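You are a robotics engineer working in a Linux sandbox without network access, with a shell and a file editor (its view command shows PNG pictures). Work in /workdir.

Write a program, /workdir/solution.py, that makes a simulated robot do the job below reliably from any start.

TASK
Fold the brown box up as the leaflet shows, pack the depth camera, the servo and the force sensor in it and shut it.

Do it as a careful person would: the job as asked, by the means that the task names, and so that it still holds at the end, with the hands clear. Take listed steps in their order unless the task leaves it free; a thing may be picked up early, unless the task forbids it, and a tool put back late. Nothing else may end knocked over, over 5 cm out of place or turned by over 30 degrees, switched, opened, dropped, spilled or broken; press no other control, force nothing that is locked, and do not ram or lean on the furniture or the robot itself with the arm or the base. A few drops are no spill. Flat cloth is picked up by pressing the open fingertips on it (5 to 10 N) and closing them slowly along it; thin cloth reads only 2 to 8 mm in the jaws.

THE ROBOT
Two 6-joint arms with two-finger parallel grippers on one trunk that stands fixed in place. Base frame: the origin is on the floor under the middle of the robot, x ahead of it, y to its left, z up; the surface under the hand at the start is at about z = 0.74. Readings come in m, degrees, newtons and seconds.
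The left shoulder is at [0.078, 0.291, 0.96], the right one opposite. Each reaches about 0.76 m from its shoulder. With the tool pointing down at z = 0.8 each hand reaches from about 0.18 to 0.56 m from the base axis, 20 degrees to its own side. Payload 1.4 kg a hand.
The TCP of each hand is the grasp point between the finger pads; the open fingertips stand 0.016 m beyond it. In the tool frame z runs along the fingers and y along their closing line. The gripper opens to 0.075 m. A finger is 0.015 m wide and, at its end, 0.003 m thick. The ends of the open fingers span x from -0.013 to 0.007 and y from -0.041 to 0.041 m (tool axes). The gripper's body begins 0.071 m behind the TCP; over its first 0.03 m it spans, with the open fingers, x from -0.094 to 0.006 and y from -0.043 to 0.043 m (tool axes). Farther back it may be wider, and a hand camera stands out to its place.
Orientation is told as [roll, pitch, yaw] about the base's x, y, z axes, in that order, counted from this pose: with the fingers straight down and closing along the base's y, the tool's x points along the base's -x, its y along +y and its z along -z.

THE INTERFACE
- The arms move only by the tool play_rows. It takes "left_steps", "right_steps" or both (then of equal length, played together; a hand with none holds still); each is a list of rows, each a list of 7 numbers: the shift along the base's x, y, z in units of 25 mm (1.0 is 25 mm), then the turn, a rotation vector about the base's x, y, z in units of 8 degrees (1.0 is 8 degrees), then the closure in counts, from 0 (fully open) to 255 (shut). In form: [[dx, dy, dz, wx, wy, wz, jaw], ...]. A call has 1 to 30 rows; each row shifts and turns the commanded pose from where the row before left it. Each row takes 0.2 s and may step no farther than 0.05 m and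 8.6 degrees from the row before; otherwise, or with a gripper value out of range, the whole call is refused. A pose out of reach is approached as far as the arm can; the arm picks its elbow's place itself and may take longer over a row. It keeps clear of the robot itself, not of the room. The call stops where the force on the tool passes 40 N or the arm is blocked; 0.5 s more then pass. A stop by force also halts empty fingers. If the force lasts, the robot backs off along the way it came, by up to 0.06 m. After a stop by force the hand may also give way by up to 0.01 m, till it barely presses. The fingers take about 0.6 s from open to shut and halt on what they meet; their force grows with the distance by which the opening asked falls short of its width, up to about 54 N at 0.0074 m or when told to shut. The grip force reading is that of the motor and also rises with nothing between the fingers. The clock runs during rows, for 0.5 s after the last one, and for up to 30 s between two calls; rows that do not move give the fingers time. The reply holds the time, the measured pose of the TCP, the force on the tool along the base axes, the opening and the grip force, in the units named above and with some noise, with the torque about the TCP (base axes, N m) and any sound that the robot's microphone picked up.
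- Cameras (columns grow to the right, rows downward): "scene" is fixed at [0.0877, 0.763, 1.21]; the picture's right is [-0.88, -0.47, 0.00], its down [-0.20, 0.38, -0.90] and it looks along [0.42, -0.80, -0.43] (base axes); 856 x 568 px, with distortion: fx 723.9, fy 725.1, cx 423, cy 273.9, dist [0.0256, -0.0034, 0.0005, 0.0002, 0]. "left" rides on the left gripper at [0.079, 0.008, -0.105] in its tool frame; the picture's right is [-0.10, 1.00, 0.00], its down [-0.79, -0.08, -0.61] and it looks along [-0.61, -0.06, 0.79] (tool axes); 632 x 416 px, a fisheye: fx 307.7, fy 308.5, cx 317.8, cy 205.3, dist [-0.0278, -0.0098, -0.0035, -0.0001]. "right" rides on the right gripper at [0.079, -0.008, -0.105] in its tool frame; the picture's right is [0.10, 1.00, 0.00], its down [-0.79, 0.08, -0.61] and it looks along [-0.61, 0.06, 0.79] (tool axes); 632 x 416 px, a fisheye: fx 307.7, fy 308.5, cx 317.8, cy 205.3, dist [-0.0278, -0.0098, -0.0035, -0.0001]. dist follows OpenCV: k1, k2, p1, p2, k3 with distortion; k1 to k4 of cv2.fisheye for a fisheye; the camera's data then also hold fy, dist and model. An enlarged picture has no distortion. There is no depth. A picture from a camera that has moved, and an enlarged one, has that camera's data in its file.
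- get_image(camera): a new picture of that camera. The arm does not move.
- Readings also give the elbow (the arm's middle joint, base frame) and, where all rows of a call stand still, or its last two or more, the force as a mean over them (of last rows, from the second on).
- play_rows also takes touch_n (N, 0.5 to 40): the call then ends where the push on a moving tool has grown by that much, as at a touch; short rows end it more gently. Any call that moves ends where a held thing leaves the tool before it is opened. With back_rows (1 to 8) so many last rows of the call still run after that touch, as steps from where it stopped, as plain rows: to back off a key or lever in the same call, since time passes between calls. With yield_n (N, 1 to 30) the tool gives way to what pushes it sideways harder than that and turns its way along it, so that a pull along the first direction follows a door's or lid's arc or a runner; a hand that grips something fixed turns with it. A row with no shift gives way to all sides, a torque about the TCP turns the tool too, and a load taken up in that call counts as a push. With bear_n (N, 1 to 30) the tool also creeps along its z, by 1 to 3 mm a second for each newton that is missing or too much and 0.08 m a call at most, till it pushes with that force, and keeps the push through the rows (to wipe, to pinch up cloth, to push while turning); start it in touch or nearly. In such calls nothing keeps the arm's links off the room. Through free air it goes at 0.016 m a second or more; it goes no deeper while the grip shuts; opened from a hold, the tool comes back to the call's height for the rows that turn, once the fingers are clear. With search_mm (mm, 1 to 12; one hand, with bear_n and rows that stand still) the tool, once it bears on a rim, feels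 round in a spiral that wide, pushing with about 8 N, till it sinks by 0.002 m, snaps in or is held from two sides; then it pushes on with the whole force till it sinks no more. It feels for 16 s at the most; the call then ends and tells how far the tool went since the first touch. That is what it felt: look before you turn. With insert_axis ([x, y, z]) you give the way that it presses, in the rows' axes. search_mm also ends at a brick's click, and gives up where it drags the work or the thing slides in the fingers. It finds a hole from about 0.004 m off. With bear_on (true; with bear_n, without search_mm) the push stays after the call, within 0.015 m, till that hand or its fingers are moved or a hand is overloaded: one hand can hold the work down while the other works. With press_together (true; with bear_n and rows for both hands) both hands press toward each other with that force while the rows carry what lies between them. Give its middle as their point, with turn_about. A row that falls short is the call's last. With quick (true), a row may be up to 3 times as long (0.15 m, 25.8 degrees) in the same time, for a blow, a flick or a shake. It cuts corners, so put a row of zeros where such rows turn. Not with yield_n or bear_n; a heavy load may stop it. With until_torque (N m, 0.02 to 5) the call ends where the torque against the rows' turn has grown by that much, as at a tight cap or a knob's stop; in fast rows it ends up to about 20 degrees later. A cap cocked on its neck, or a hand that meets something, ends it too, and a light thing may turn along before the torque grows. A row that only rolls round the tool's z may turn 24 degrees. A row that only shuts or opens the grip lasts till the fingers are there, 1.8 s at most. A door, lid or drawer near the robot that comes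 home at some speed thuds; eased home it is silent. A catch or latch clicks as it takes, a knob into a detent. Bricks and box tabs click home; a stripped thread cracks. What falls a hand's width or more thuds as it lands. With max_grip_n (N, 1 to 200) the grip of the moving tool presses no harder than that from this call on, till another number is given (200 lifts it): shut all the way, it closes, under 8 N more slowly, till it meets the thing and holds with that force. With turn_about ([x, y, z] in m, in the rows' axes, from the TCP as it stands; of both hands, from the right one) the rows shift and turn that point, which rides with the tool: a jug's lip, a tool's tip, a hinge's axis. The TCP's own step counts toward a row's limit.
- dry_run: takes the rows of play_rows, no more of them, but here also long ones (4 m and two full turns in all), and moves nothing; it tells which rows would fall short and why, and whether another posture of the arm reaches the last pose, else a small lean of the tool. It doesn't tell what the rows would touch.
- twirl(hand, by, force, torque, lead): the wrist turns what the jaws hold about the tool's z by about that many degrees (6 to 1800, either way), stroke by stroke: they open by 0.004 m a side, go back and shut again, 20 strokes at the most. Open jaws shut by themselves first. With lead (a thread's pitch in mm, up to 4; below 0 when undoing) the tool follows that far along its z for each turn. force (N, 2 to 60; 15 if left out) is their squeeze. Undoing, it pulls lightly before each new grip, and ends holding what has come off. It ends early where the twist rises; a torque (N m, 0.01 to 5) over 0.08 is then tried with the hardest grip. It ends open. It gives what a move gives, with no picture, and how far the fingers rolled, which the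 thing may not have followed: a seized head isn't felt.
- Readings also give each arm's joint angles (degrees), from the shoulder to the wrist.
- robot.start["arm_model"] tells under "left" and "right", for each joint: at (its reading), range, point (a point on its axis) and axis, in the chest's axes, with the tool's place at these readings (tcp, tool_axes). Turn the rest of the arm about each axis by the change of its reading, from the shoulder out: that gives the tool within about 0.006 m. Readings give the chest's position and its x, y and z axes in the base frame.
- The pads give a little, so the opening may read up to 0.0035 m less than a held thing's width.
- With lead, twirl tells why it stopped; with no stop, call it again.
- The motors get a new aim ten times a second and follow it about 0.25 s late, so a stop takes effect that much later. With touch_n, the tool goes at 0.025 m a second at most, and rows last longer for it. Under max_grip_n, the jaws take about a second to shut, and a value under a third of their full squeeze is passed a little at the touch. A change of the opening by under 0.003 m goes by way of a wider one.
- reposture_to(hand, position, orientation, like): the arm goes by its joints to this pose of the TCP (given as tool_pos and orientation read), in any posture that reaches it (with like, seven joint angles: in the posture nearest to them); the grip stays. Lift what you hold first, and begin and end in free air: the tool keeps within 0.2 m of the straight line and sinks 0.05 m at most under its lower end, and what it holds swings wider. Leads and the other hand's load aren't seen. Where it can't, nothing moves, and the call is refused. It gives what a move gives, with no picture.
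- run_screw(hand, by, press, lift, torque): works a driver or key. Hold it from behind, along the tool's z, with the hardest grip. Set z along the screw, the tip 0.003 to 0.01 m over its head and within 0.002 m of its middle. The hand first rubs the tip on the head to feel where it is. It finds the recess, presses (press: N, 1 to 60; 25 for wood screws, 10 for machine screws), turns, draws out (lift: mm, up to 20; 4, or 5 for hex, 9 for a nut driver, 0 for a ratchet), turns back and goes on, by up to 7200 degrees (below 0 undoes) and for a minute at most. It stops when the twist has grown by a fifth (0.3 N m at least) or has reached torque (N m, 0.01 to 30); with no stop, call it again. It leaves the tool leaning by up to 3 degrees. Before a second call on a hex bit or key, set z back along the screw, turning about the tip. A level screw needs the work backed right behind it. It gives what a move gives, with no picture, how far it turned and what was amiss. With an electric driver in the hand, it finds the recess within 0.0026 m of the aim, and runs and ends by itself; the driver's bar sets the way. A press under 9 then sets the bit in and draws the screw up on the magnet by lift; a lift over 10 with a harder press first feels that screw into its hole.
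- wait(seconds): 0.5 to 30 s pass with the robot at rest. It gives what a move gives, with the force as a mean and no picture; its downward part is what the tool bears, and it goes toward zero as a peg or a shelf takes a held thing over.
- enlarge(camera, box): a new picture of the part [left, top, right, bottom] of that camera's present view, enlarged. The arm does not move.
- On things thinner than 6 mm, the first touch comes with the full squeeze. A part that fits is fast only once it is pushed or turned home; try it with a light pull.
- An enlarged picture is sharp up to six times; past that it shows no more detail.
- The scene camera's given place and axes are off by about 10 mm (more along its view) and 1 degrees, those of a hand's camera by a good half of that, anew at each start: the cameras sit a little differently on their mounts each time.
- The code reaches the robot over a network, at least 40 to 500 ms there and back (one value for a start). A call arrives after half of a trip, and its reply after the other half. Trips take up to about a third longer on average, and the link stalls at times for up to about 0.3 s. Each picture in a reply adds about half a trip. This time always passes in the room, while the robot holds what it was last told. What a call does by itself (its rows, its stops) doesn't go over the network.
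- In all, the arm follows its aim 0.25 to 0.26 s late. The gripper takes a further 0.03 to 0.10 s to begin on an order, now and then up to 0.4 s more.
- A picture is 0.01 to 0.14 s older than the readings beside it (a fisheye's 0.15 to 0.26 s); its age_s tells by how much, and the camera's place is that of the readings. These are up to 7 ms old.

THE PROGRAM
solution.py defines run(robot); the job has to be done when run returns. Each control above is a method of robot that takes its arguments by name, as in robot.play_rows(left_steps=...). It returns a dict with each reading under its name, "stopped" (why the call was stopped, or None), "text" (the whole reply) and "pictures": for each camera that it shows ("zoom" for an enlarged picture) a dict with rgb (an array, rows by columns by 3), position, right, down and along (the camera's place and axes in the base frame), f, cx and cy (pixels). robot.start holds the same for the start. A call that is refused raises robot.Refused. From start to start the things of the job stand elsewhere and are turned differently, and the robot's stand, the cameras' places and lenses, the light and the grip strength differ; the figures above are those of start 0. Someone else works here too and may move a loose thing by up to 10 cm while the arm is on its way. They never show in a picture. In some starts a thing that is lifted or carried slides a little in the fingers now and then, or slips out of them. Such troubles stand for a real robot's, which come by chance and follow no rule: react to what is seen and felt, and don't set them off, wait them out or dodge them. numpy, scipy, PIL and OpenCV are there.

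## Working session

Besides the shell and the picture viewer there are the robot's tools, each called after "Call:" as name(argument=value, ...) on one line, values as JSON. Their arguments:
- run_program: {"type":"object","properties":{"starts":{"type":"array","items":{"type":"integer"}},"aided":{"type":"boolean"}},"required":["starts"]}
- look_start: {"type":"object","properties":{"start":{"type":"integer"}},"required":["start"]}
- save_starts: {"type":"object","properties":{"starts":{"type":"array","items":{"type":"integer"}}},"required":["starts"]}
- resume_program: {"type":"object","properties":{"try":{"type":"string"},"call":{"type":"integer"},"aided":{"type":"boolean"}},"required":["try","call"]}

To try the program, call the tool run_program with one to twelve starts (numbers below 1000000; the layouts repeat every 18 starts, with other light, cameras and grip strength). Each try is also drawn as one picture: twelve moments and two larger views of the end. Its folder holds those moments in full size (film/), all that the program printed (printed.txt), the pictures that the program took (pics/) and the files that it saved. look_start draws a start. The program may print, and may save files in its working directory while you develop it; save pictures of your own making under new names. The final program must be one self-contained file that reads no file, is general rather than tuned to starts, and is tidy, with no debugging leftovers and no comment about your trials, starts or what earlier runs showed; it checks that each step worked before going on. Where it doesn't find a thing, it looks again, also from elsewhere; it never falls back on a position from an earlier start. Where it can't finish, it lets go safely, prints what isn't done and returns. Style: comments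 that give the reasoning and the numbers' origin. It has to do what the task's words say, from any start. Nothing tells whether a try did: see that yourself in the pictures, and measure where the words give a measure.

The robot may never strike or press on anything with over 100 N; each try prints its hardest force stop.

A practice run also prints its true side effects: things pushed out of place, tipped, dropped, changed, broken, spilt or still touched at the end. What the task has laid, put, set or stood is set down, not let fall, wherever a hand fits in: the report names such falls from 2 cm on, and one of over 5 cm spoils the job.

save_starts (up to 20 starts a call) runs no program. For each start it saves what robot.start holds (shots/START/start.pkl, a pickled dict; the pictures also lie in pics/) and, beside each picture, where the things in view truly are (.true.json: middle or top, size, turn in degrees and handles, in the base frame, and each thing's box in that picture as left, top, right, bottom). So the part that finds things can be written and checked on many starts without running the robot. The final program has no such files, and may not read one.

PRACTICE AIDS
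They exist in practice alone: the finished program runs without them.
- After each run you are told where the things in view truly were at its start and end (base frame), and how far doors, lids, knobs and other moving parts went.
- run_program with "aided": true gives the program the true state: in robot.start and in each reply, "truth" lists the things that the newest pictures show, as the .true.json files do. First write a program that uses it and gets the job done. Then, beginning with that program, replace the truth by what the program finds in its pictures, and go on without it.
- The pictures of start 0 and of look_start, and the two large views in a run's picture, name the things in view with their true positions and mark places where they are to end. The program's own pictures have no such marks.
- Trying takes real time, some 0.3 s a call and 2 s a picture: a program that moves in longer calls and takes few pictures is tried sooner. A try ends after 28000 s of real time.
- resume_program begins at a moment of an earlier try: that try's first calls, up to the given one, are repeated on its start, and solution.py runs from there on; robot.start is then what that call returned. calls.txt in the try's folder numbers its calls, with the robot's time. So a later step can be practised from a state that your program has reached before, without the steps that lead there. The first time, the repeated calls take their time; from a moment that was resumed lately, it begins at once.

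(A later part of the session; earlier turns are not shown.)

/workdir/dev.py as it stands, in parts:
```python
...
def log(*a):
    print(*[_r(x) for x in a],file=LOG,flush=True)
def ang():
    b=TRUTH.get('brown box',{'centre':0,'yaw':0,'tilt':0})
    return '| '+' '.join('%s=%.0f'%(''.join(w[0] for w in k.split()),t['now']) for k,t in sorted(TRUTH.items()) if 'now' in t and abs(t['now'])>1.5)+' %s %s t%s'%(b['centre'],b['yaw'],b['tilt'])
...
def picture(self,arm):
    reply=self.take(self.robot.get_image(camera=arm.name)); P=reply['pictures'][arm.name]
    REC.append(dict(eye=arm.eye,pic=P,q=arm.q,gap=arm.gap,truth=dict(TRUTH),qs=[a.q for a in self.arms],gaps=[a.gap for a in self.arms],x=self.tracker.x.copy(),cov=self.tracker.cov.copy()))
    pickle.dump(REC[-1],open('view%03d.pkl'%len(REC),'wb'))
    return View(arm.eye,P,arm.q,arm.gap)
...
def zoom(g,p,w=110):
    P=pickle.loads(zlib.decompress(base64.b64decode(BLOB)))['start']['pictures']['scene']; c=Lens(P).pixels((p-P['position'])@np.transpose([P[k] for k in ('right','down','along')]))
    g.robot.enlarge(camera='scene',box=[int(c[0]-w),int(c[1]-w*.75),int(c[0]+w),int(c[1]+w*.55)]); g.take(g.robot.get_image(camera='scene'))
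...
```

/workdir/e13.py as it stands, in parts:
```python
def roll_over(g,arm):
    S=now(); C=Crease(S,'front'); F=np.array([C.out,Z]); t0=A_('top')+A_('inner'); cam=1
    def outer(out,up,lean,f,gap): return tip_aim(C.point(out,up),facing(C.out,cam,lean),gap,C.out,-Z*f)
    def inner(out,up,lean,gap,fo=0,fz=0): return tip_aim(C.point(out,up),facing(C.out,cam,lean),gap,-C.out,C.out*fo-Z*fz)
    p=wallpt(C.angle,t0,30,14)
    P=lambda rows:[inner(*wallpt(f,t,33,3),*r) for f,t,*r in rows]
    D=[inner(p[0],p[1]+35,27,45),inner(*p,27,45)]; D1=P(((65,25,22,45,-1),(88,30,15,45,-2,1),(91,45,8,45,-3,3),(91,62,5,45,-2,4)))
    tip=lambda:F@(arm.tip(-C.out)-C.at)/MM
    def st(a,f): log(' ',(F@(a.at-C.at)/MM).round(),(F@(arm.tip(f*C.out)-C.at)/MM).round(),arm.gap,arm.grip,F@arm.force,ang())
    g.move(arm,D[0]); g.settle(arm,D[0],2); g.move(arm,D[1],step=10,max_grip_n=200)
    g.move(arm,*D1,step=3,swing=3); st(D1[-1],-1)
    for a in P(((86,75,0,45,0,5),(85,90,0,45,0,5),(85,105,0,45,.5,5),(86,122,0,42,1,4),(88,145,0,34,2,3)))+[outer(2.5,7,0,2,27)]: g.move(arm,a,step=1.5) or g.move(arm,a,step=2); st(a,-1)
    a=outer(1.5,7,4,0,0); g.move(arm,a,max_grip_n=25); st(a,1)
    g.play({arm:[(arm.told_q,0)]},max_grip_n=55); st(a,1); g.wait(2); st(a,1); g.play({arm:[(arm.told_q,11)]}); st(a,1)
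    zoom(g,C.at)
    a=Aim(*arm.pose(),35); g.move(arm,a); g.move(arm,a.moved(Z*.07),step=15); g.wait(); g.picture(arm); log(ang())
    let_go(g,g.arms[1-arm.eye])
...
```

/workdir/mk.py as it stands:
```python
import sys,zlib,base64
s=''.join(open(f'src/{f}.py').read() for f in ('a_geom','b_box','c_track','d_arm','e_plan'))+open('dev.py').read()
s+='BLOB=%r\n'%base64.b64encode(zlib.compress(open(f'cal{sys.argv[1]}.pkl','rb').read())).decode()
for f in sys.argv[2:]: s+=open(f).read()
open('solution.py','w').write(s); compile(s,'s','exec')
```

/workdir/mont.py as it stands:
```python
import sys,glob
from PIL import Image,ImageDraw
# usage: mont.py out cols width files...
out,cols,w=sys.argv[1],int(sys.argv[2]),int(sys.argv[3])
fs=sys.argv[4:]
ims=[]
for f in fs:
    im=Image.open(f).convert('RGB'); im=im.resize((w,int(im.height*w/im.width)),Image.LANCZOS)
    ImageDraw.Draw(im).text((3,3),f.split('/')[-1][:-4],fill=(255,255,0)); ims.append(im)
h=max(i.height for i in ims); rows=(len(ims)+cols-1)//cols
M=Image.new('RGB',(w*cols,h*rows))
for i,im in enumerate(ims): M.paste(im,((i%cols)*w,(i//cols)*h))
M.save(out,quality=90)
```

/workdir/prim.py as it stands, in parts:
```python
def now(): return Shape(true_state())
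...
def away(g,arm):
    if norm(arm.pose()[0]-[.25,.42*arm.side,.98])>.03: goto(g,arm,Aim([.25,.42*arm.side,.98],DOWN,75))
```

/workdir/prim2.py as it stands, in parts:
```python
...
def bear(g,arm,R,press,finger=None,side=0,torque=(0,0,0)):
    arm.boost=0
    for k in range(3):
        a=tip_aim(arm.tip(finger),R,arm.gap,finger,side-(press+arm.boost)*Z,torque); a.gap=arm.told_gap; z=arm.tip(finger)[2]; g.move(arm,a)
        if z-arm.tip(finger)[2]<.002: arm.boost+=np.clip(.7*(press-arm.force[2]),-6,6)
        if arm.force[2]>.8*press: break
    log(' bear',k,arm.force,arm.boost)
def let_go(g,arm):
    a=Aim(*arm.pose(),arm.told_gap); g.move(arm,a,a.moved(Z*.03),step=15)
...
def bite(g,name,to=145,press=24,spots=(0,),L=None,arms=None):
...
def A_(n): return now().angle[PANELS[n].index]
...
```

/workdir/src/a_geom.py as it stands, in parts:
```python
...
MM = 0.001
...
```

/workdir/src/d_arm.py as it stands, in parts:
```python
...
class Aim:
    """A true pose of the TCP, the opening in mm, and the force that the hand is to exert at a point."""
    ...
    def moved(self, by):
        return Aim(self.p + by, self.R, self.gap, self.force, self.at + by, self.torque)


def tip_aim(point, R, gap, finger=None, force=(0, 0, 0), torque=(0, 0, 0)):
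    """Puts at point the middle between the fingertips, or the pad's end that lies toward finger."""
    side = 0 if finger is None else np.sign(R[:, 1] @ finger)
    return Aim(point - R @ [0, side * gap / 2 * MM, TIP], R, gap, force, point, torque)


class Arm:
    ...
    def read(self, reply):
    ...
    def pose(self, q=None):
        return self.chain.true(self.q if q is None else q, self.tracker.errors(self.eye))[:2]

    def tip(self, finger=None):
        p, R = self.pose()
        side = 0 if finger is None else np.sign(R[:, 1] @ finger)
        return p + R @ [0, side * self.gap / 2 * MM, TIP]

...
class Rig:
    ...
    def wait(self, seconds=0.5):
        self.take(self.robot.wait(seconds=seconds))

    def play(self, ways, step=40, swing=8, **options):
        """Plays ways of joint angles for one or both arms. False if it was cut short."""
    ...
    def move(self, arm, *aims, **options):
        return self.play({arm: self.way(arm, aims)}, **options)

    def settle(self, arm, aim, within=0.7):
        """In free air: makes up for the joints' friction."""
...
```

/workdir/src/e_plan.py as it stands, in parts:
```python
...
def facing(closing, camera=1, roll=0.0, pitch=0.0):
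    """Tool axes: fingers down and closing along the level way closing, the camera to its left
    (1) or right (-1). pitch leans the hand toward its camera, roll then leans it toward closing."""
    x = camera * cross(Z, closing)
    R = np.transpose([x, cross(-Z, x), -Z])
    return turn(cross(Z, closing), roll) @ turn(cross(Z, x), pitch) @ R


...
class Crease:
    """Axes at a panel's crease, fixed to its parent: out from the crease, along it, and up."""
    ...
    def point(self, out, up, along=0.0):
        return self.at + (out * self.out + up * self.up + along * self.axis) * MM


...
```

Call:
resume_program(try="036_start6", call=239, aided=true)

```text
start 6: the program ran to its end; ended at 537 s after 13 calls; force stops 0; side effects: kit is still touched; picture: runs/037_start6/film.png
truly, at the start (base frame, m): brown box middle [0.382, -0.057, 0.741], turned -156.0 degrees; depth camera middle [0.273, -0.378, 0.75], turned -25.0 degrees; brown box inside top [0.382, -0.059, 0.743], turned -156.0 degrees; servo middle [0.338, 0.31, 0.75], turned -15.0 degrees; force sensor middle [0.208, 0.145, 0.749], turned -21.0 degrees; brown box right back ear middle [0.316, -0.188, 0.741], turned to 0.0 degrees (shut 90.0, open 0.0); brown box right lid wing middle [0.362, -0.265, 0.741], turned to 0.0 degrees (shut 90.0, open 0.0); brown box back wall middle [0.42, -0.141, 0.741], turned to -0.0 degrees (shut 90.0, open 0.0); brown box right side middle [0.278, -0.105, 0.741], turned to 0.0 degrees (shut 90.0, open 0.0); brown box lid middle [0.455, -0.22, 0.741], turned to -0.0 degrees (shut 90.0, open 0.0); brown box inner wall middle [0.323, 0.073, 0.741], turned to 0.0 degrees (shut 90.0, open 0.0); brown box lid flap middle [0.489, -0.295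, 0.741], turned to 0.0 degrees (shut 90.0, open 0.0); brown box wall top middle [0.333, 0.05, 0.741], turned to -0.0 degrees (shut 90.0, open 0.0); brown box front wall middle [0.344, 0.026, 0.741], turned to -0.0 degrees (shut 90.0, open 0.0); brown box right front ear middle [0.239, -0.019, 0.741], turned to -0.0 degrees (shut 90.0, open 0.0); brown box left back ear middle [0.523, -0.094, 0.741], turned to 0.0 degrees (shut 90.0, open 0.0)
truly, at the end (base frame, m): brown box middle [0.405, 0.016, 0.741], turned -174.0 degrees; depth camera middle [0.273, -0.378, 0.75], turned -25.0 degrees; brown box inside top [0.405, 0.015, 0.743], turned -174.0 degrees; servo middle [0.338, 0.31, 0.75], turned -15.0 degrees; force sensor middle [0.208, 0.145, 0.749], turned -21.0 degrees; brown box wall top middle [0.398, 0.082, 0.788], turned to 70.1 degrees (shut 90.0, open 0.0); brown box back wall middle [0.414, -0.075, 0.742], turned to 0.2 degrees (shut 90.0, open 0.0); brown box right back ear middle [0.346, -0.06, 0.764], turned to 79.4 degrees (shut 90.0, open 0.0); brown box inner wall middle [0.399, 0.077, 0.767], turned to 104.7 degrees (shut 90.0, open 0.0); brown box front wall middle [0.398, 0.085, 0.764], turned to 89.4 degrees (shut 90.0, open 0.0); brown box left back ear middle [0.479, -0.048, 0.764], turned to 75.8 degrees (shut 90.0, open 0.0); brown box right front ear middle [0.335, 0.076, 0.764], turned to 89.6 degrees (shut 90.0, open 0.0); brown box right side middle [0.314, 0.007, 0.764], turned to 89.3 degrees (shut 90.0, open 0.0); brown box left side middle [0.496, 0.026, 0.764], turned to 89.6 degrees (shut 90.0, open 0.0); brown box lid middle [0.423, -0.161, 0.742], turned to -0.3 degrees (shut 90.0, open 0.0); brown box right lid wing middle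 [0.32, -0.174, 0.742], turned to 0.2 degrees (shut 90.0, open 0.0)
truly, parts that move: brown box right back ear turns from 90 (shut) to 0 (open) degrees: 0 at the start, 0 to 79.5 on the way, 79.4 at the end; brown box right lid wing turns from 90 (shut) to 0 (open) degrees: 0 at the start, 0 to 0.2 on the way, 0.2 at the end; brown box back wall turns from 90 (shut) to 0 (open) degrees: -0 at the start, -0 to 0.2 on the way, 0.2 at the end; brown box right side turns from 90 (shut) to 0 (open) degrees: 0 at the start, 0 to 90.2 on the way, 89.3 at the end; brown box lid turns from 90 (shut) to 0 (open) degrees: -0 at the start, -0.3 to -0 on the way, -0.3 at the end; brown box inner wall turns from 90 (shut) to 0 (open) degrees: 0 at the start, 0 to 104.8 on the way, 104.7 at the end; brown box lid flap turns from 90 (shut) to 0 (open) degrees: 0 at the start, 0 to 0 on the way, 0 at the end; brown box wall top turns from 90 (shut) to 0 (open) degrees: -0 at the start, -0 to 97.8 on the way, 70.1 at the end
```

```bash
cd /workdir; ./lg 037 40 150
```

```text
037_start6/log.txt
  [4.0, 8.0] -8.1 13.7 46.5 [-1.3, 3.5] | fw=89 iw=98 lbe=76 lfe=90 ls=90 rbe=80 rfe=90 rs=90 wt=74 [0.405, 0.017, 0.741] -174.0 t0
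  [4.0, 9.0] -8.1 13.0 50.2 [-4.5, 4.6] | fw=89 iw=100 lbe=76 lfe=90 ls=90 rbe=80 rfe=90 rs=90 wt=72 [0.405, 0.017, 0.741] -174.0 t0
  [4.0, 9.0] -8.1 12.7 48.8 [-4.5, 4.2] | fw=89 iw=101 lbe=76 lfe=90 ls=90 rbe=80 rfe=90 rs=90 wt=72 [0.405, 0.017, 0.741] -174.0 t0
  [4.0, 9.0] -8.0 12.4 47.0 [-4.7, 4.1] | fw=89 iw=102 lbe=76 lfe=90 ls=90 rbe=80 rfe=90 rs=90 wt=71 [0.405, 0.017, 0.741] -174.0 t0
  [4.0, 9.0] -8.0 12.3 47.1 [-4.7, 4.2] | fw=89 iw=103 lbe=76 lfe=90 ls=90 rbe=80 rfe=90 rs=90 wt=71 [0.405, 0.017, 0.741] -174.0 t0
TEXT None ["left hand out of reach, approached as far as the arm can: row 1 (row 1: the arm can't take that pose from this posture; short by 0.0 m and
  [2.0, 10.0] -8.6 12.4 26.8 [-2.9, 1.2] | fw=89 iw=104 lbe=76 lfe=90 ls=90 rbe=79 rfe=90 rs=90 wt=70 [0.405, 0.017, 0.741] -174.0 t0
  [1.0, 10.0] -8.6 12.3 26.2 [-3.6, 0.8] | fw=89 iw=105 lbe=76 lfe=90 ls=90 rbe=79 rfe=90 rs=90 wt=70 [0.405, 0.017, 0.741] -174.0 t0
| fw=89 iw=105 lbe=76 lfe=90 ls=90 rbe=79 rfe=90 rs=89 wt=70 [0.405, 0.016, 0.741] -174.0 t0
```

```bash
cd /workdir; grep TEXT runs/037_start6/log.txt; tail -3 runs/037_start6/calls.txt; sed -i 's/l\[:150\]/l[:260]/' dev.py; cat > e14.py <<'E'
@guarded
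def run(g,arm,R):
    S=now(); C=Crease(S,'front'); F=np.array([C.out,Z]); cam=1; R.told_gap=0
    def st(a,f): log(' ',(F@(arm.tip(f*C.out)-C.at)/MM).round(),np.degrees(np.arcsin(arm.pose()[1][2,1])),arm.gap,arm.grip,F@arm.force,ang())
    log(np.degrees(arm.q),np.degrees(arm.chain.range))
    a=tip_aim(C.point(-4,8),facing(C.out,cam,0),30); g.move(arm,a.moved(Z*.06),a,step=15); a.gap=0
    g.move(arm,a,max_grip_n=25); st(a,1); g.wait(2); st(a,1)
    g.move(arm,a,max_grip_n=200); st(a,1); g.wait(2); st(a,1)
    a=Aim(*arm.pose(),35); g.move(arm,a); g.move(arm,a.moved(Z*.06),step=15); log(ang())
    a=tip_aim(C.point(-5.5,50),facing(C.out,cam,0,8),0); g.move(arm,a.moved(Z*.012)); g.settle(arm,a.moved(Z*.008)); g.move(arm,a.moved(-Z*.002),step=5)
    for f in (15,30): bear(g,arm,a.R,f); g.wait(2); st(a,1)
    let_go(g,arm); let_go(g,R); away(g,R); g.picture(arm); away(g,arm);  zoom(g,now().t[0],130); log(ang())
E
python3 mk.py 6 prim.py prim2.py e14.py
```

```text
TEXT None ["left hand out of reach, approached as far as the arm can: row 1 (row 1: the arm can't take that pose from this posture; short by 0.0 m and 4.0 degrees"]
250 535.2 s play_rows
251 536.5 s wait
252 536.8 s get_image
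```

Call:
resume_program(try="037_start6", call=252, aided=true)

```text
start 6: the program ran to its end; ended at 585 s after 29 calls; force stops 0; side effects: none; picture: runs/038_start6/film.png
truly, at the start (base frame, m): brown box middle [0.382, -0.057, 0.741], turned -156.0 degrees; depth camera middle [0.273, -0.378, 0.75], turned -25.0 degrees; brown box inside top [0.382, -0.059, 0.743], turned -156.0 degrees; servo middle [0.338, 0.31, 0.75], turned -15.0 degrees; force sensor middle [0.208, 0.145, 0.749], turned -21.0 degrees; brown box right back ear middle [0.316, -0.188, 0.741], turned to 0.0 degrees (shut 90.0, open 0.0); brown box right lid wing middle [0.362, -0.265, 0.741], turned to 0.0 degrees (shut 90.0, open 0.0); brown box back wall middle [0.42, -0.141, 0.741], turned to -0.0 degrees (shut 90.0, open 0.0); brown box right side middle [0.278, -0.105, 0.741], turned to 0.0 degrees (shut 90.0, open 0.0); brown box lid middle [0.455, -0.22, 0.741], turned to -0.0 degrees (shut 90.0, open 0.0); brown box inner wall middle [0.323, 0.073, 0.741], turned to 0.0 degrees (shut 90.0, open 0.0); brown box lid flap middle [0.489, -0.295, 0.741], turned to 0.0 degrees (shut 90.0, open 0.0); brown box wall top middle [0.333, 0.05, 0.741], turned to -0.0 degrees (shut 90.0, open 0.0); brown box front wall middle [0.344, 0.026, 0.741], turned to -0.0 degrees (shut 90.0, open 0.0); brown box right front ear middle [0.239, -0.019, 0.741], turned to -0.0 degrees (shut 90.0, open 0.0); brown box left back ear middle [0.523, -0.094, 0.741], turned to 0.0 degrees (shut 90.0, open 0.0)
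truly, at the end (base frame, m): brown box middle [0.401, 0.007, 0.742], turned -176.0 degrees; depth camera middle [0.273, -0.378, 0.75], turned -25.0 degrees; brown box inside top [0.401, 0.005, 0.743], turned -176.0 degrees; servo middle [0.338, 0.31, 0.75], turned -15.0 degrees; force sensor middle [0.208, 0.145, 0.749], turned -21.0 degrees; brown box lid flap middle [0.42, -0.253, 0.742], turned to 0.3 degrees (shut 90.0, open 0.0); brown box right lid wing middle [0.31, -0.182, 0.742], turned to 0.2 degrees (shut 90.0, open 0.0); brown box inner wall middle [0.393, 0.116, 0.779], turned to 49.3 degrees (shut 90.0, open 0.0); brown box wall top middle [0.392, 0.121, 0.756], turned to 44.0 degrees (shut 90.0, open 0.0); brown box lid middle [0.414, -0.171, 0.742], turned to -0.0 degrees (shut 90.0, open 0.0); brown box right front ear middle [0.329, 0.069, 0.768], turned to 86.0 degrees (shut 90.0, open 0.0); brown box front wall middle [0.394, 0.097, 0.747], turned to 14.2 degrees (shut 90.0, open 0.0); brown box right back ear middle [0.336, -0.069, 0.768], turned to 79.4 degrees (shut 90.0, open 0.0)
truly, parts that move: brown box right back ear turns from 90 (shut) to 0 (open) degrees: 0 at the start, 0 to 79.5 on the way, 79.4 at the end; brown box right lid wing turns from 90 (shut) to 0 (open) degrees: 0 at the start, 0 to 0.2 on the way, 0.2 at the end; brown box back wall turns from 90 (shut) to 0 (open) degrees: -0 at the start, -0 to 0.2 on the way, 0 at the end; brown box right side turns from 90 (shut) to 0 (open) degrees: 0 at the start, 0 to 89.8 on the way, 81.1 at the end; brown box lid turns from 90 (shut) to 0 (open) degrees: -0 at the start, -0.3 to -0 on the way, -0 at the end; brown box inner wall turns from 90 (shut) to 0 (open) degrees: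 0 at the start, 0 to 104.8 on the way, 49.3 at the end; brown box lid flap turns from 90 (shut) to 0 (open) degrees: 0 at the start, 0 to 0.3 on the way, 0.3 at the end; brown box wall top turns from 90 (shut) to 0 (open) degrees: -0 at the start, -0 to 92.3 on the way, 44 at the end
```

```bash
cd /workdir; ./lg 038 40 250;  tail -1 runs/038_start6/calls.txt; ls runs/038_start6/pics | grep png
```

```text
038_start6/log.txt
[25.1, 34.7, 93.8, 44.7, 82.2, 32.2] [[-148.0, 173.0], [-88.0, 118.0], [2.0, 175.0], [-88.0, 88.0], [2.0, 178.0], [-118.0, 118.0]]
  [2.0, 13.0] 1.2 0.1 14.1 [2.7, 4.3] | fw=22 iw=89 lbe=76 ls=85 rbe=79 rfe=96 rs=82 wt=85 [0.405, 0.016, 0.741] -174.0 t0
  [1.0, 13.0] 1.0 0.1 13.5 [1.3, 3.0] | fw=23 iw=89 lbe=76 ls=85 rbe=79 rfe=96 rs=82 wt=85 [0.405, 0.016, 0.741] -174.0 t0
  [1.0, 13.0] 1.0 0.1 14.5 [1.3, 2.9] | fw=23 iw=89 lbe=76 ls=85 rbe=79 rfe=96 rs=82 wt=85 [0.405, 0.016, 0.741] -174.0 t0
  [1.0, 12.0] 1.0 0.1 13.6 [1.3, 2.8] | fw=23 iw=90 lbe=76 ls=85 rbe=79 rfe=96 rs=82 wt=85 [0.405, 0.016, 0.741] -174.0 t0
| fw=26 iw=62 lbe=76 ls=84 rbe=79 rfe=86 rs=81 wt=56 [0.405, 0.016, 0.741] -174.0 t0
 bear 2 [3.9, -2.8, -1.4] 0
  [4.0, 35.0] 0.9 0.0 40.2 [-3.1, -1.0] | fw=24 iw=62 lbe=76 ls=84 rbe=79 rfe=86 rs=81 wt=56 [0.405, 0.016, 0.741] -174.0 t0
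 bear 2 [5.2, -2.9, 0.6] 0
  [25.0, 2.0] 1.2 0.0 39.9 [-3.3, -0.1] | iw=61 lbe=76 ls=84 rbe=79 rfe=86 rs=81 wt=46 [0.405, 0.016, 0.741] -174.0 t0
| fw=14 iw=49 lbe=76 lfe=84 ls=84 rbe=79 rfe=86 rs=81 wt=44 [0.401, 0.007, 0.742] -176.0 t0
281 584.7 s get_image
308_left.png
309_scene.png
335_left.png
337_zoom.png
338_scene.png
```

```bash
cd /workdir; python3 - <<'E'
s=open('e13.py').read()
a=s.index("    a=outer(1.5,7,4,0,0)"); b=s.index("    zoom(g,C.at)")
s=s[:a]+"""    a=outer(1.5,7,7,0,0); g.move(arm,a,max_grip_n=200,swing=1.5); st(a,1)
    a=outer(1.5,7,0,0,0); g.move(arm,a,swing=2); st(a,1)
    for k in range(2): g.wait(1); st(a,1)
    g.play({arm:[(arm.told_q,arm.gap+.5)]}); st(a,1); g.wait(1); st(a,1)
    g.play({arm:[(arm.told_q,0)]}); st(a,1)
"""+s[b:]
s=s.replace("g.wait(); g.picture","g.wait(4); g.picture")
open('e13.py','w').write(s)
E
python3 mk.py 6 prim.py prim2.py e13.py
```

```text
(no output)
```

Call:
resume_program(try="029_start6", call=223, aided=true)

```text
start 6: the program ran to its end; ended at 541 s after 29 calls; force stops 0; side effects: none; picture: runs/039_start6/film.png
truly, at the start (base frame, m): brown box middle [0.382, -0.057, 0.741], turned -156.0 degrees; depth camera middle [0.273, -0.378, 0.75], turned -25.0 degrees; brown box inside top [0.382, -0.059, 0.743], turned -156.0 degrees; servo middle [0.338, 0.31, 0.75], turned -15.0 degrees; force sensor middle [0.208, 0.145, 0.749], turned -21.0 degrees; brown box right back ear middle [0.316, -0.188, 0.741], turned to 0.0 degrees (shut 90.0, open 0.0); brown box right lid wing middle [0.362, -0.265, 0.741], turned to 0.0 degrees (shut 90.0, open 0.0); brown box back wall middle [0.42, -0.141, 0.741], turned to -0.0 degrees (shut 90.0, open 0.0); brown box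 right side middle [0.278, -0.105, 0.741], turned to 0.0 degrees (shut 90.0, open 0.0); brown box lid middle [0.455, -0.22, 0.741], turned to -0.0 degrees (shut 90.0, open 0.0); brown box inner wall middle [0.323, 0.073, 0.741], turned to 0.0 degrees (shut 90.0, open 0.0); brown box lid flap middle [0.489, -0.295, 0.741], turned to 0.0 degrees (shut 90.0, open 0.0); brown box wall top middle [0.333, 0.05, 0.741], turned to -0.0 degrees (shut 90.0, open 0.0); brown box front wall middle [0.344, 0.026, 0.741], turned to -0.0 degrees (shut 90.0, open 0.0); brown box right front ear middle [0.239, -0.019, 0.741], turned to -0.0 degrees (shut 90.0, open 0.0); brown box left back ear middle [0.523, -0.094, 0.741], turned to 0.0 degrees (shut 90.0, open 0.0)
truly, at the end (base frame, m): brown box middle [0.397, -0.002, 0.741], turned -172.0 degrees; depth camera middle [0.273, -0.378, 0.75], turned -25.0 degrees; brown box inside top [0.397, -0.003, 0.743], turned -172.0 degrees; servo middle [0.338, 0.31, 0.75], turned -15.0 degrees; force sensor middle [0.208, 0.145, 0.749], turned -21.0 degrees; brown box right back ear middle [0.34, -0.08, 0.765], turned to 79.4 degrees (shut 90.0, open 0.0); brown box back wall middle [0.409, -0.093, 0.742], turned to 0.0 degrees (shut 90.0, open 0.0); brown box wall top middle [0.388, 0.064, 0.787], turned to 79.7 degrees (shut 90.0, open 0.0); brown box front wall middle [0.388, 0.067, 0.764], turned to 89.4 degrees (shut 90.0, open 0.0); brown box inner wall middle [0.389, 0.06, 0.766], turned to 99.2 degrees (shut 90.0, open 0.0); brown box right side middle [0.306, -0.014, 0.764], turned to 88.6 degrees (shut 90.0, open 0.0); brown box left back ear middle [0.473, -0.064, 0.764], turned to 75.8 degrees (shut 90.0, open 0.0); brown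 box right front ear middle [0.326, 0.055, 0.765], turned to 89.6 degrees (shut 90.0, open 0.0); brown box lid middle [0.421, -0.178, 0.742], turned to -0.0 degrees (shut 90.0, open 0.0); brown box left side middle [0.488, 0.011, 0.764], turned to 88.7 degrees (shut 90.0, open 0.0); brown box right lid wing middle [0.318, -0.195, 0.742], turned to 0.2 degrees (shut 90.0, open 0.0)
truly, parts that move: brown box right back ear turns from 90 (shut) to 0 (open) degrees: 0 at the start, 0 to 79.5 on the way, 79.4 at the end; brown box right lid wing turns from 90 (shut) to 0 (open) degrees: 0 at the start, 0 to 0.2 on the way, 0.2 at the end; brown box back wall turns from 90 (shut) to 0 (open) degrees: -0 at the start, -0.4 to 0.1 on the way, 0 at the end; brown box right side turns from 90 (shut) to 0 (open) degrees: 0 at the start, 0 to 90.1 on the way, 88.6 at the end; brown box lid turns from 90 (shut) to 0 (open) degrees: -0 at the start, -0.1 to -0 on the way, -0 at the end; brown box inner wall turns from 90 (shut) to 0 (open) degrees: 0 at the start, 0 to 109 on the way, 99.2 at the end; brown box lid flap turns from 90 (shut) to 0 (open) degrees: 0 at the start, 0 to 0 on the way, 0 at the end; brown box wall top turns from 90 (shut) to 0 (open) degrees: -0 at the start, -0 to 97.6 on the way, 79.7 at the end
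```

```bash
cd /workdir; ./lg 039 40 150 | tail -n +8; tail -16 runs/039_start6/calls.txt | tr '\n' ';'
```

```text
  [2.0, 7.0] [-24.0, 9.0] 25.8 3.5 [4.2, 2.5] | fw=88 iw=57 lbe=76 lfe=90 ls=90 rbe=80 rfe=90 rs=90 wt=97 [0.405, 0.017, 0.741] -174.0 t0
  [2.0, 7.0] [4.0, 10.0] 10.6 48.3 [-9.2, 4.7] | fw=90 iw=109 lbe=76 lfe=90 ls=88 rbe=80 rfe=90 rs=88 wt=70 [0.405, 0.018, 0.742] -173.0 t0
  [2.0, 7.0] [3.0, 10.0] 9.1 38.9 [2.9, 1.3] | fw=90 iw=104 lbe=76 lfe=90 ls=88 rbe=80 rfe=90 rs=88 wt=77 [0.406, 0.018, 0.741] -173.0 t0
  [2.0, 7.0] [3.0, 10.0] 8.5 39.2 [2.0, 1.8] | fw=90 iw=104 lbe=76 lfe=90 ls=89 rbe=80 rfe=90 rs=88 wt=77 [0.406, 0.018, 0.741] -173.0 t0
  [2.0, 7.0] [3.0, 10.0] 8.5 39.1 [1.8, 1.9] | fw=90 iw=104 lbe=76 lfe=90 ls=89 rbe=80 rfe=90 rs=89 wt=77 [0.406, 0.018, 0.741] -173.0 t0
  [2.0, 7.0] [3.0, 10.0] 9.2 24.3 [-1.3, -0.4] | fw=90 iw=102 lbe=76 lfe=90 ls=89 rbe=80 rfe=90 rs=89 wt=78 [0.406, 0.018, 0.741] -173.0 t0
  [2.0, 7.0] [3.0, 10.0] 9.7 5.6 [0.7, -0.6] | fw=90 iw=101 lbe=76 lfe=90 ls=89 rbe=80 rfe=90 rs=89 wt=79 [0.406, 0.018, 0.741] -173.0 t0
  [2.0, 7.0] [3.0, 10.0] 8.6 52.5 [2.3, -0.0] | fw=90 iw=101 lbe=76 lfe=90 ls=89 rbe=79 rfe=90 rs=89 wt=80 [0.406, 0.018, 0.741] -173.0 t0
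| fw=89 iw=99 lbe=76 lfe=90 ls=89 rbe=79 rfe=90 rs=89 wt=80 [0.406, 0.018, 0.741] -173.0 t0
| fw=89 iw=99 lbe=76 lfe=90 ls=89 rbe=79 rfe=90 rs=89 wt=80 [0.397, -0.002, 0.741] -172.0 t0
237 513.5 s play_rows;238 517.4 s play_rows;239 519.7 s play_rows;240 521.3 s play_rows;241 523.1 s wait;242 524.9 s wait;243 526.9 s play_rows;244 528.6 s wait;245 529.8 s play_rows;246 530.1 s enlarge;247 530.5 s get_image;248 532.2 s play_rows;249 533.9 s play_rows;250 538.7 s wait;251 539.0 s get_image;252 540.7 s play_rows;
```

```bash
cd /workdir; grep -i -c click runs/039_start6/log.txt
cat > e14.py <<'E'
@guarded
def run(g,arm,R):
    S=now(); C=Crease(S,'front'); F=np.array([C.out,Z]); cam=1; R.told_gap=0
    def st(a,f): log(' ',(F@(arm.tip(f*C.out)-C.at)/MM).round(),F@arm.force,ang())
    away(g,R)
    a=tip_aim(C.point(-5.5,49),facing(C.out,cam,0,8),0); g.move(arm,a.moved(Z*.022)); g.move(arm,a.moved(Z*.008)); g.settle(arm,a.moved(Z*.008)); g.move(arm,a.moved(-Z*.002),step=5)
    for f in (12,22,32): bear(g,arm,a.R,f); g.wait(3); st(a,1)
    let_go(g,arm); g.wait(); g.picture(arm); away(g,arm);  zoom(g,now().t[0],130); log(ang())
E
python3 mk.py 6 prim.py prim2.py e14.py
```

```text
0
```

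Call:
resume_program(try="039_start6", call=252, aided=true)

```text
start 6: the program ran to its end; ended at 586 s after 28 calls; force stops 0; side effects: none; picture: runs/040_start6/film.png
truly, at the start (base frame, m): brown box middle [0.382, -0.057, 0.741], turned -156.0 degrees; depth camera middle [0.273, -0.378, 0.75], turned -25.0 degrees; brown box inside top [0.382, -0.059, 0.743], turned -156.0 degrees; servo middle [0.338, 0.31, 0.75], turned -15.0 degrees; force sensor middle [0.208, 0.145, 0.749], turned -21.0 degrees; brown box right back ear middle [0.316, -0.188, 0.741], turned to 0.0 degrees (shut 90.0, open 0.0); brown box right lid wing middle [0.362, -0.265, 0.741], turned to 0.0 degrees (shut 90.0, open 0.0); brown box back wall middle [0.42, -0.141, 0.741], turned to -0.0 degrees (shut 90.0, open 0.0); brown box right side middle [0.278, -0.105, 0.741], turned to 0.0 degrees (shut 90.0, open 0.0); brown box lid middle [0.455, -0.22, 0.741], turned to -0.0 degrees (shut 90.0, open 0.0); brown box inner wall middle [0.323, 0.073, 0.741], turned to 0.0 degrees (shut 90.0, open 0.0); brown box lid flap middle [0.489, -0.295, 0.741], turned to 0.0 degrees (shut 90.0, open 0.0); brown box wall top middle [0.333, 0.05, 0.741], turned to -0.0 degrees (shut 90.0, open 0.0); brown box front wall middle [0.344, 0.026, 0.741], turned to -0.0 degrees (shut 90.0, open 0.0); brown box right front ear middle [0.239, -0.019, 0.741], turned to -0.0 degrees (shut 90.0, open 0.0); brown box left back ear middle [0.523, -0.094, 0.741], turned to 0.0 degrees (shut 90.0, open 0.0)
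truly, at the end (base frame, m): brown box middle [0.397, -0.001, 0.742], turned -172.0 degrees; depth camera middle [0.273, -0.378, 0.75], turned -25.0 degrees; brown box inside top [0.397, -0.003, 0.743], turned -172.0 degrees; servo middle [0.338, 0.31, 0.75], turned -15.0 degrees; force sensor middle [0.208, 0.145, 0.749], turned -21.0 degrees; brown box right lid wing middle [0.318, -0.194, 0.742], turned to 0.2 degrees (shut 90.0, open 0.0); brown box lid flap middle [0.431, -0.259, 0.742], turned to 0.3 degrees (shut 90.0, open 0.0); brown box lid middle [0.42, -0.178, 0.742], turned to -0.0 degrees (shut 90.0, open 0.0); brown box right back ear middle [0.34, -0.08, 0.765], turned to 79.4 degrees (shut 90.0, open 0.0); brown box wall top middle [0.388, 0.064, 0.787], turned to 80.6 degrees (shut 90.0, open 0.0); brown box right front ear middle [0.325, 0.056, 0.765], turned to 89.6 degrees (shut 90.0, open 0.0); brown box front wall middle [0.388, 0.067, 0.764], turned to 89.4 degrees (shut 90.0, open 0.0); brown box back wall middle [0.409, -0.092, 0.742], turned to -0.1 degrees (shut 90.0, open 0.0); brown box inner wall middle [0.389, 0.06, 0.765], turned to 98.4 degrees (shut 90.0, open 0.0); brown box left lid wing middle [0.524, -0.167, 0.742], turned to 0.5 degrees (shut 90.0, open 0.0)
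truly, parts that move: brown box right back ear turns from 90 (shut) to 0 (open) degrees: 0 at the start, 0 to 79.5 on the way, 79.4 at the end; brown box right lid wing turns from 90 (shut) to 0 (open) degrees: 0 at the start, 0 to 0.2 on the way, 0.2 at the end; brown box back wall turns from 90 (shut) to 0 (open) degrees: -0 at the start, -0.5 to 0.1 on the way, -0.1 at the end; brown box right side turns from 90 (shut) to 0 (open) degrees: 0 at the start, 0 to 90.1 on the way, 88.7 at the end; brown box lid turns from 90 (shut) to 0 (open) degrees: -0 at the start, -0.1 to -0 on the way, -0 at the end; brown box inner wall turns from 90 (shut) to 0 (open) degrees: 0 at the start, 0 to 109 on the way, 98.4 at the end; brown box lid flap turns from 90 (shut) to 0 (open) degrees: 0 at the start, 0 to 0.3 on the way, 0.3 at the end; brown box wall top turns from 90 (shut) to 0 (open) degrees: -0 at the start, -0 to 97.6 on the way, 80.6 at the end
```

```bash
cd /workdir; ./lg 040 40 250;  tail -1 runs/040_start6/calls.txt; ls runs/040_start6/pics | grep png
```

```text
040_start6/log.txt
TEXT None ['heard: click, click']
 bear 2 [1.2, -2.6, 10.7] 3.8
  [2.0, 45.0] [-0.7, 9.5] | fw=89 iw=98 lbe=76 lfe=90 ls=89 rbe=79 rfe=90 rs=89 wt=80 [0.397, -0.001, 0.742] -172.0 t0
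 bear 1 [1.1, -1.7, 21.3] 4.1
  [3.0, 43.0] [-1.6, 20.8] | fw=89 iw=98 lbe=76 lfe=90 ls=89 rbe=79 rfe=90 rs=89 wt=81 [0.397, -0.001, 0.742] -172.0 t1
 bear 1 [2.7, -0.8, 28.6] 5.2
  [5.0, 40.0] [-1.3, 28.3] | fw=89 iw=98 lbe=76 lfe=90 ls=89 rbe=79 rfe=90 rs=89 wt=81 [0.397, -0.001, 0.742] -172.0 t1
| fw=89 iw=98 lbe=76 lfe=90 ls=89 rbe=79 rfe=90 rs=89 wt=81 [0.397, -0.001, 0.742] -172.0 t0
280 585.7 s get_image
308_scene.png
333_left.png
335_zoom.png
336_scene.png
```

```bash
cd /workdir; ls runs/040_start6/film | head -20; python3 mont.py v/a.jpg 2 800 runs/040_start6/pics/333_left.png runs/040_start6/pics/335_zoom.png; tail -29 runs/040_start6/calls.txt | tr '\n' ';'
```

```text
00_483s.png
01_510s.png
02_510s.png
03_539s.png
04_539s.png
05_541s.png
06_541s.png
07_571s.png
08_571s.png
09_586s.png
10_586s.png
11_586s.png
252 540.7 s play_rows;253 541.0 s get_image;254 542.4 s wait;255 548.2 s play_rows;256 549.7 s play_rows;257 550.7 s play_rows;258 552.0 s wait;259 553.0 s play_rows;260 554.2 s wait;261 555.2 s play_rows;262 556.4 s wait;263 557.4 s play_rows;264 558.8 s play_rows;265 559.9 s play_rows;266 560.9 s play_rows;267 561.8 s play_rows;268 565.6 s wait;269 566.6 s play_rows;270 567.6 s play_rows;271 571.4 s wait;272 572.4 s play_rows;273 573.3 s play_rows;274 577.1 s wait;275 578.9 s play_rows;276 580.2 s wait;277 580.4 s get_image;278 585.0 s play_rows;279 585.3 s enlarge;280 585.7 s get_image;
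```

View /workdir/v/a.jpg

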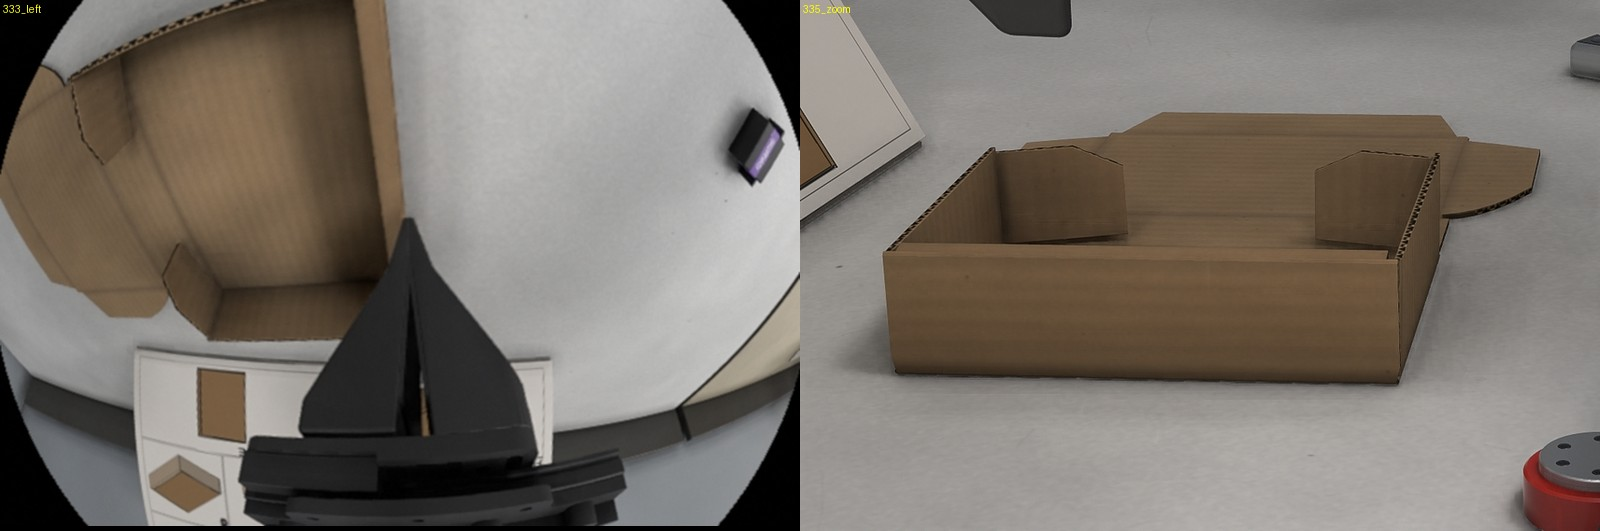

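```bash
cd /workdir
cat > e15.py <<'E'
@guarded
def run(g,L,R):
    for s in (1,-1):
        for k in range(4):
            if A_(('wing',s))>80: break
            bite(g,('wing',s),to=160,arms=[R])
    for k in range(2): bite(g,'flap',to=110,arms=[R])
    away(g,R); zoom(g,now().t[0],130); log(ang())
E
python3 mk.py 6 prim.py prim2.py e15.py; python3 fake.py 6 040 | tail -3; tail -3 /tmp/fk/log.txt | cut -c1-200
```

```text
ok 20.600000000000005
    raise Trouble(f'the {arm.name} arm cannot reach its place')
<run_path>.Trouble: the right arm cannot reach its place
```

Call:
resume_program(try="040_start6", call=280, aided=true)

```text
start 6: the program ran to its end; ended at 817 s after 115 calls; force stops 1, the hardest at 40 N; side effects: none; picture: runs/041_start6/film.png
truly, at the start (base frame, m): brown box middle [0.382, -0.057, 0.741], turned -156.0 degrees; depth camera middle [0.273, -0.378, 0.75], turned -25.0 degrees; brown box inside top [0.382, -0.059, 0.743], turned -156.0 degrees; servo middle [0.338, 0.31, 0.75], turned -15.0 degrees; force sensor middle [0.208, 0.145, 0.749], turned -21.0 degrees; brown box right back ear middle [0.316, -0.188, 0.741], turned to 0.0 degrees (shut 90.0, open 0.0); brown box right lid wing middle [0.362, -0.265, 0.741], turned to 0.0 degrees (shut 90.0, open 0.0); brown box back wall middle [0.42, -0.141, 0.741], turned to -0.0 degrees (shut 90.0, open 0.0); brown box right side middle [0.278, -0.105, 0.741], turned to 0.0 degrees (shut 90.0, open 0.0); brown box lid middle [0.455, -0.22, 0.741], turned to -0.0 degrees (shut 90.0, open 0.0); brown box inner wall middle [0.323, 0.073, 0.741], turned to 0.0 degrees (shut 90.0, open 0.0); brown box lid flap middle [0.489, -0.295, 0.741], turned to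 0.0 degrees (shut 90.0, open 0.0); brown box wall top middle [0.333, 0.05, 0.741], turned to -0.0 degrees (shut 90.0, open 0.0); brown box front wall middle [0.344, 0.026, 0.741], turned to -0.0 degrees (shut 90.0, open 0.0); brown box right front ear middle [0.239, -0.019, 0.741], turned to -0.0 degrees (shut 90.0, open 0.0); brown box left back ear middle [0.523, -0.094, 0.741], turned to 0.0 degrees (shut 90.0, open 0.0)
truly, at the end (base frame, m): brown box middle [0.393, 0.011, 0.742], turned -173.0 degrees; depth camera middle [0.273, -0.378, 0.75], turned -25.0 degrees; brown box inside top [0.394, 0.01, 0.743], turned -173.0 degrees; servo middle [0.338, 0.31, 0.75], turned -15.0 degrees; force sensor middle [0.208, 0.145, 0.749], turned -21.0 degrees; brown box lid flap middle [0.422, -0.237, 0.758], turned to 65.4 degrees (shut 90.0, open 0.0); brown box right lid wing middle [0.327, -0.178, 0.758], turned to 89.2 degrees (shut 90.0, open 0.0); brown box lid middle [0.414, -0.166, 0.741], turned to 0.0 degrees (shut 90.0, open 0.0); brown box wall top middle [0.386, 0.077, 0.787], turned to 80.7 degrees (shut 90.0, open 0.0); brown box right front ear middle [0.323, 0.07, 0.765], turned to 89.6 degrees (shut 90.0, open 0.0); brown box right back ear middle [0.335, -0.066, 0.765], turned to 79.0 degrees (shut 90.0, open 0.0); brown box left lid wing middle [0.5, -0.159, 0.758], turned to 91.4 degrees (shut 90.0, open 0.0); brown box front wall middle [0.385, 0.08, 0.764], turned to 89.4 degrees (shut 90.0, open 0.0); brown box inner wall middle [0.386, 0.073, 0.765], turned to 98.3 degrees (shut 90.0, open 0.0); brown box back wall middle [0.404, -0.08, 0.742], turned to -0.0 degrees (shut 90.0, open 0.0)
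truly, parts that move: brown box right back ear turns from 90 (shut) to 0 (open) degrees: 0 at the start, 0 to 79.4 on the way, 79 at the end; brown box right lid wing turns from 90 (shut) to 0 (open) degrees: 0 at the start, 0 to 150.5 on the way, 89.2 at the end; brown box back wall turns from 90 (shut) to 0 (open) degrees: -0 at the start, -0.5 to -0 on the way, -0 at the end; brown box right side turns from 90 (shut) to 0 (open) degrees: 0 at the start, 0 to 88.7 on the way, 88.7 at the end; brown box lid turns from 90 (shut) to 0 (open) degrees: -0 at the start, -0 to 0.2 on the way, 0 at the end; brown box inner wall turns from 90 (shut) to 0 (open) degrees: 0 at the start, 0 to 99.2 on the way, 98.3 at the end; brown box lid flap turns from 90 (shut) to 0 (open) degrees: 0 at the start, 0 to 111.9 on the way, 65.4 at the end; brown box wall top turns from 90 (shut) to 0 (open) degrees: -0 at the start, -0 to 80.7 on the way, 80.7 at the end
```

```bash
cd /workdir; ./lg 041 100 150 | sed -E 's/ (fw|iw|lbe|lfe|ls|rbe|rfe|rs|wt)=[0-9]+//g; s/\.0//g';  tail -1 runs/041_start6/calls.txt
```

```text
041_start6/log.txt
BITE ['wing', 1] 0.2 34.2 22.8 10.2 right -1 0 0 32 587.6
 bear 0 [2.8, 1.6, 25.5] 0
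  press [-27, -2, -2] r -2 f [-3, 26] g 74.7 0 A [0, 0, -0]
TEXT stopped in row 1 (right hand): the force on the tool passed its limit at 40 N (the readings are from after the stop); the commanded pose is now t
  shut [-33, -1, -0] r -2 f [-1, 25] g 68.7 0.1 A [1, 0, -0]
  1 [-31, -3, -4] r 11 f [4, 28] g 65.6 11.2 A [24, 0, -0]
  2 [-29, -3, -5] r 22 f [-0, 30] g 61.6 10.6 A [44, 0, -0]
  3 [-27, -2, -2] r 32 f [-3, 29] g 53.8 6.6 A [61, 0, -0]
  held [-2, -1, -1] r 34 f [3, 20] g 35.5 4.5 A [41, 0, -0]
| rlw=28 [0.396, -002, 0.742] -172 t0
BITE ['wing', 1] 27.6 38.4 25.4 9.6 right -1 0 0 32 617.6
 bear 2 [-3.2, 2.2, 22.6] 5.7
  press [-35, -6, -2] r -0 f [3, 23] g 74.2 0.1 A [28, 0, -0]
  shut [-32, -6, -2] r -0 f [2, 23] g 65.2 8.9 A [30, 0, -0]
  1 [-33, -6, -1] r 9 f [3, 25] g 58.4 6.3 A [55, 0, -0]
  2 [-34, -6, -1] r 19 f [2, 18] g 39.3 0 A [94, 0, -0]
  3 [-35, -6, -2] r 29 f [3, 21] g 17.4 0.2 A [150, 0, -0]
  over [-36, -6, -3] r 32 f [8, 30] g 16.8 0 A [150, 0, -0]
  held [-36, -6, -3] r 32 f [7, 29] g 16.8 0.1 A [150, 0, -0]
| rlw=90 [0.394, -003, 0.742] -172 t0
BITE ['wing', -1] 0.7 34.2 25.8 20.7 right 1 0 0 32 656.2
 bear 1 [0.3, 1.9, 21.6] 1.7
  press [-32, 6, -3] r -2 f [1, 22] g 75.1 0.2 A [1, 0, -0]
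  shut [-30, 6, -3] r -2 f [-3, 21] g 65.9 10.5 A [1, 0, -0]
  1 [-34, 7, -4] r 9 f [-0, 24] g 64.1 10.1 A [24, 0, -0]
  2 [-35, 7, -5] r 21 f [1, 24] g 58.5 8.3 A [44, 0, -0]
  3 [-14, 8, -4] r 32 f [2, 15] g 39.3 1.9 A [43, 0, -0]
  over [-11, 8, -8] r 31 f [3, 21] g 13.4 0.1 A [27, 0, -0]
  held [-11, 8, -8] r 31 f [3, 20] g 13.4 0.1 A [27, 0, -0]
| llw=26 rlw=89 [0.394, -006, 0.742] -174 t0
BITE ['wing', -1] 26.5 38.1 25.8 23.3 right 1 0 0 32 699.8
 bear 1 [1, 0.8, 23.9] 0.1
  press [-40, 4, -3] r -0 f [1, 24] g 74.3 0 A [24, 0, -0]
  shut [-41, 5, -4] r -1 f [2, 24] g 73.2 7.5 A [24, 0, -0]
  1 [-43, 4, -5] r 9 f [1, 27] g 68.5 11.7 A [46, 0, -0]
  2 [-45, 3, -5] r 20 f [-2, 26] g 61.5 6.1 A [66, 0, -0]
  3 [-41, 4, -4] r 31 f [-4, 21] g 40.5 0.1 A [107, 0, -0]
  over [-42, 5, -7] r 31 f [-2, 22] g 15.7 0.1 A [154, 0, -0]
  held [-41, 5, -7] r 31 f [-2, 22] g 15.7 0 A [154, 0, -0]
| llw=91 rlw=89 [0.395, -005, 0.742] -174 t0
BITE flap 0.6 34.3 25.8 30.3 right -1 0 0 32 739.5
 bear 1 [-2.8, -2.4, 24] 0
  press [-35, -1, -2] r -2 f [2, 24] g 75.1 0.1 A [1, 0, -0]
  shut [-35, -1, -3] r -2 f [1, 23] g 70.4 13.1 A [1, 0, -0]
  1 [-36, -0, -2] r 11 f [2, 26] g 68.3 10 A [26, -0, -0]
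  2 [-37, -0, -1] r 21 f [2, 25] g 64.2 5.9 A [47, -0, -0]
  3 [-29, 1, -1] r 32 f [4, 17] g 51.1 3.9 A [61, 0, -0]
  held [-10, 3, -1] r 32 f [4, 14] g 35.9 0.1 A [29, -0, -0]
| llw=91 lf=29 rlw=89 [0.393, 012, 0.742] -173 t0
BITE flap 28.8 38.7 25 28.8 right -1 0 0 30 776.6
 bear 0 [2.9, -0.7, 20.9] 0
  press [-39, 1, -2] r 0 f [1, 21] g 74.8 0.1 A [29, -0, -0]
  shut [-39, 0, -2] r 0 f [0, 21] g 71.6 10.2 A [29, -0, -0]
  1 [-40, 1, -2] r 9 f [2, 27] g 67.2 4.6 A [48, -0, -0]
  2 [-42, 1, -2] r 19 f [0, 27] g 61.4 4.7 A [67, -0, -0]
  3 [-40, 1, -1] r 29 f [0, 21] g 41.8 0 A [106, 0, -0]
  over [-42, 1, -2] r 29 f [4, 28] g 37.7 0 A [112, 0, -0]
  held [-42, 1, -2] r 29 f [3, 26] g 37.7 0 A [112, 0, -0]
| llw=91 lf=65 rlw=89 [0.393, 011, 0.742] -173 t0
| llw=91 lf=65 rlw=89 [0.393, 011, 0.742] -173 t0
395 817.1 s get_image
```

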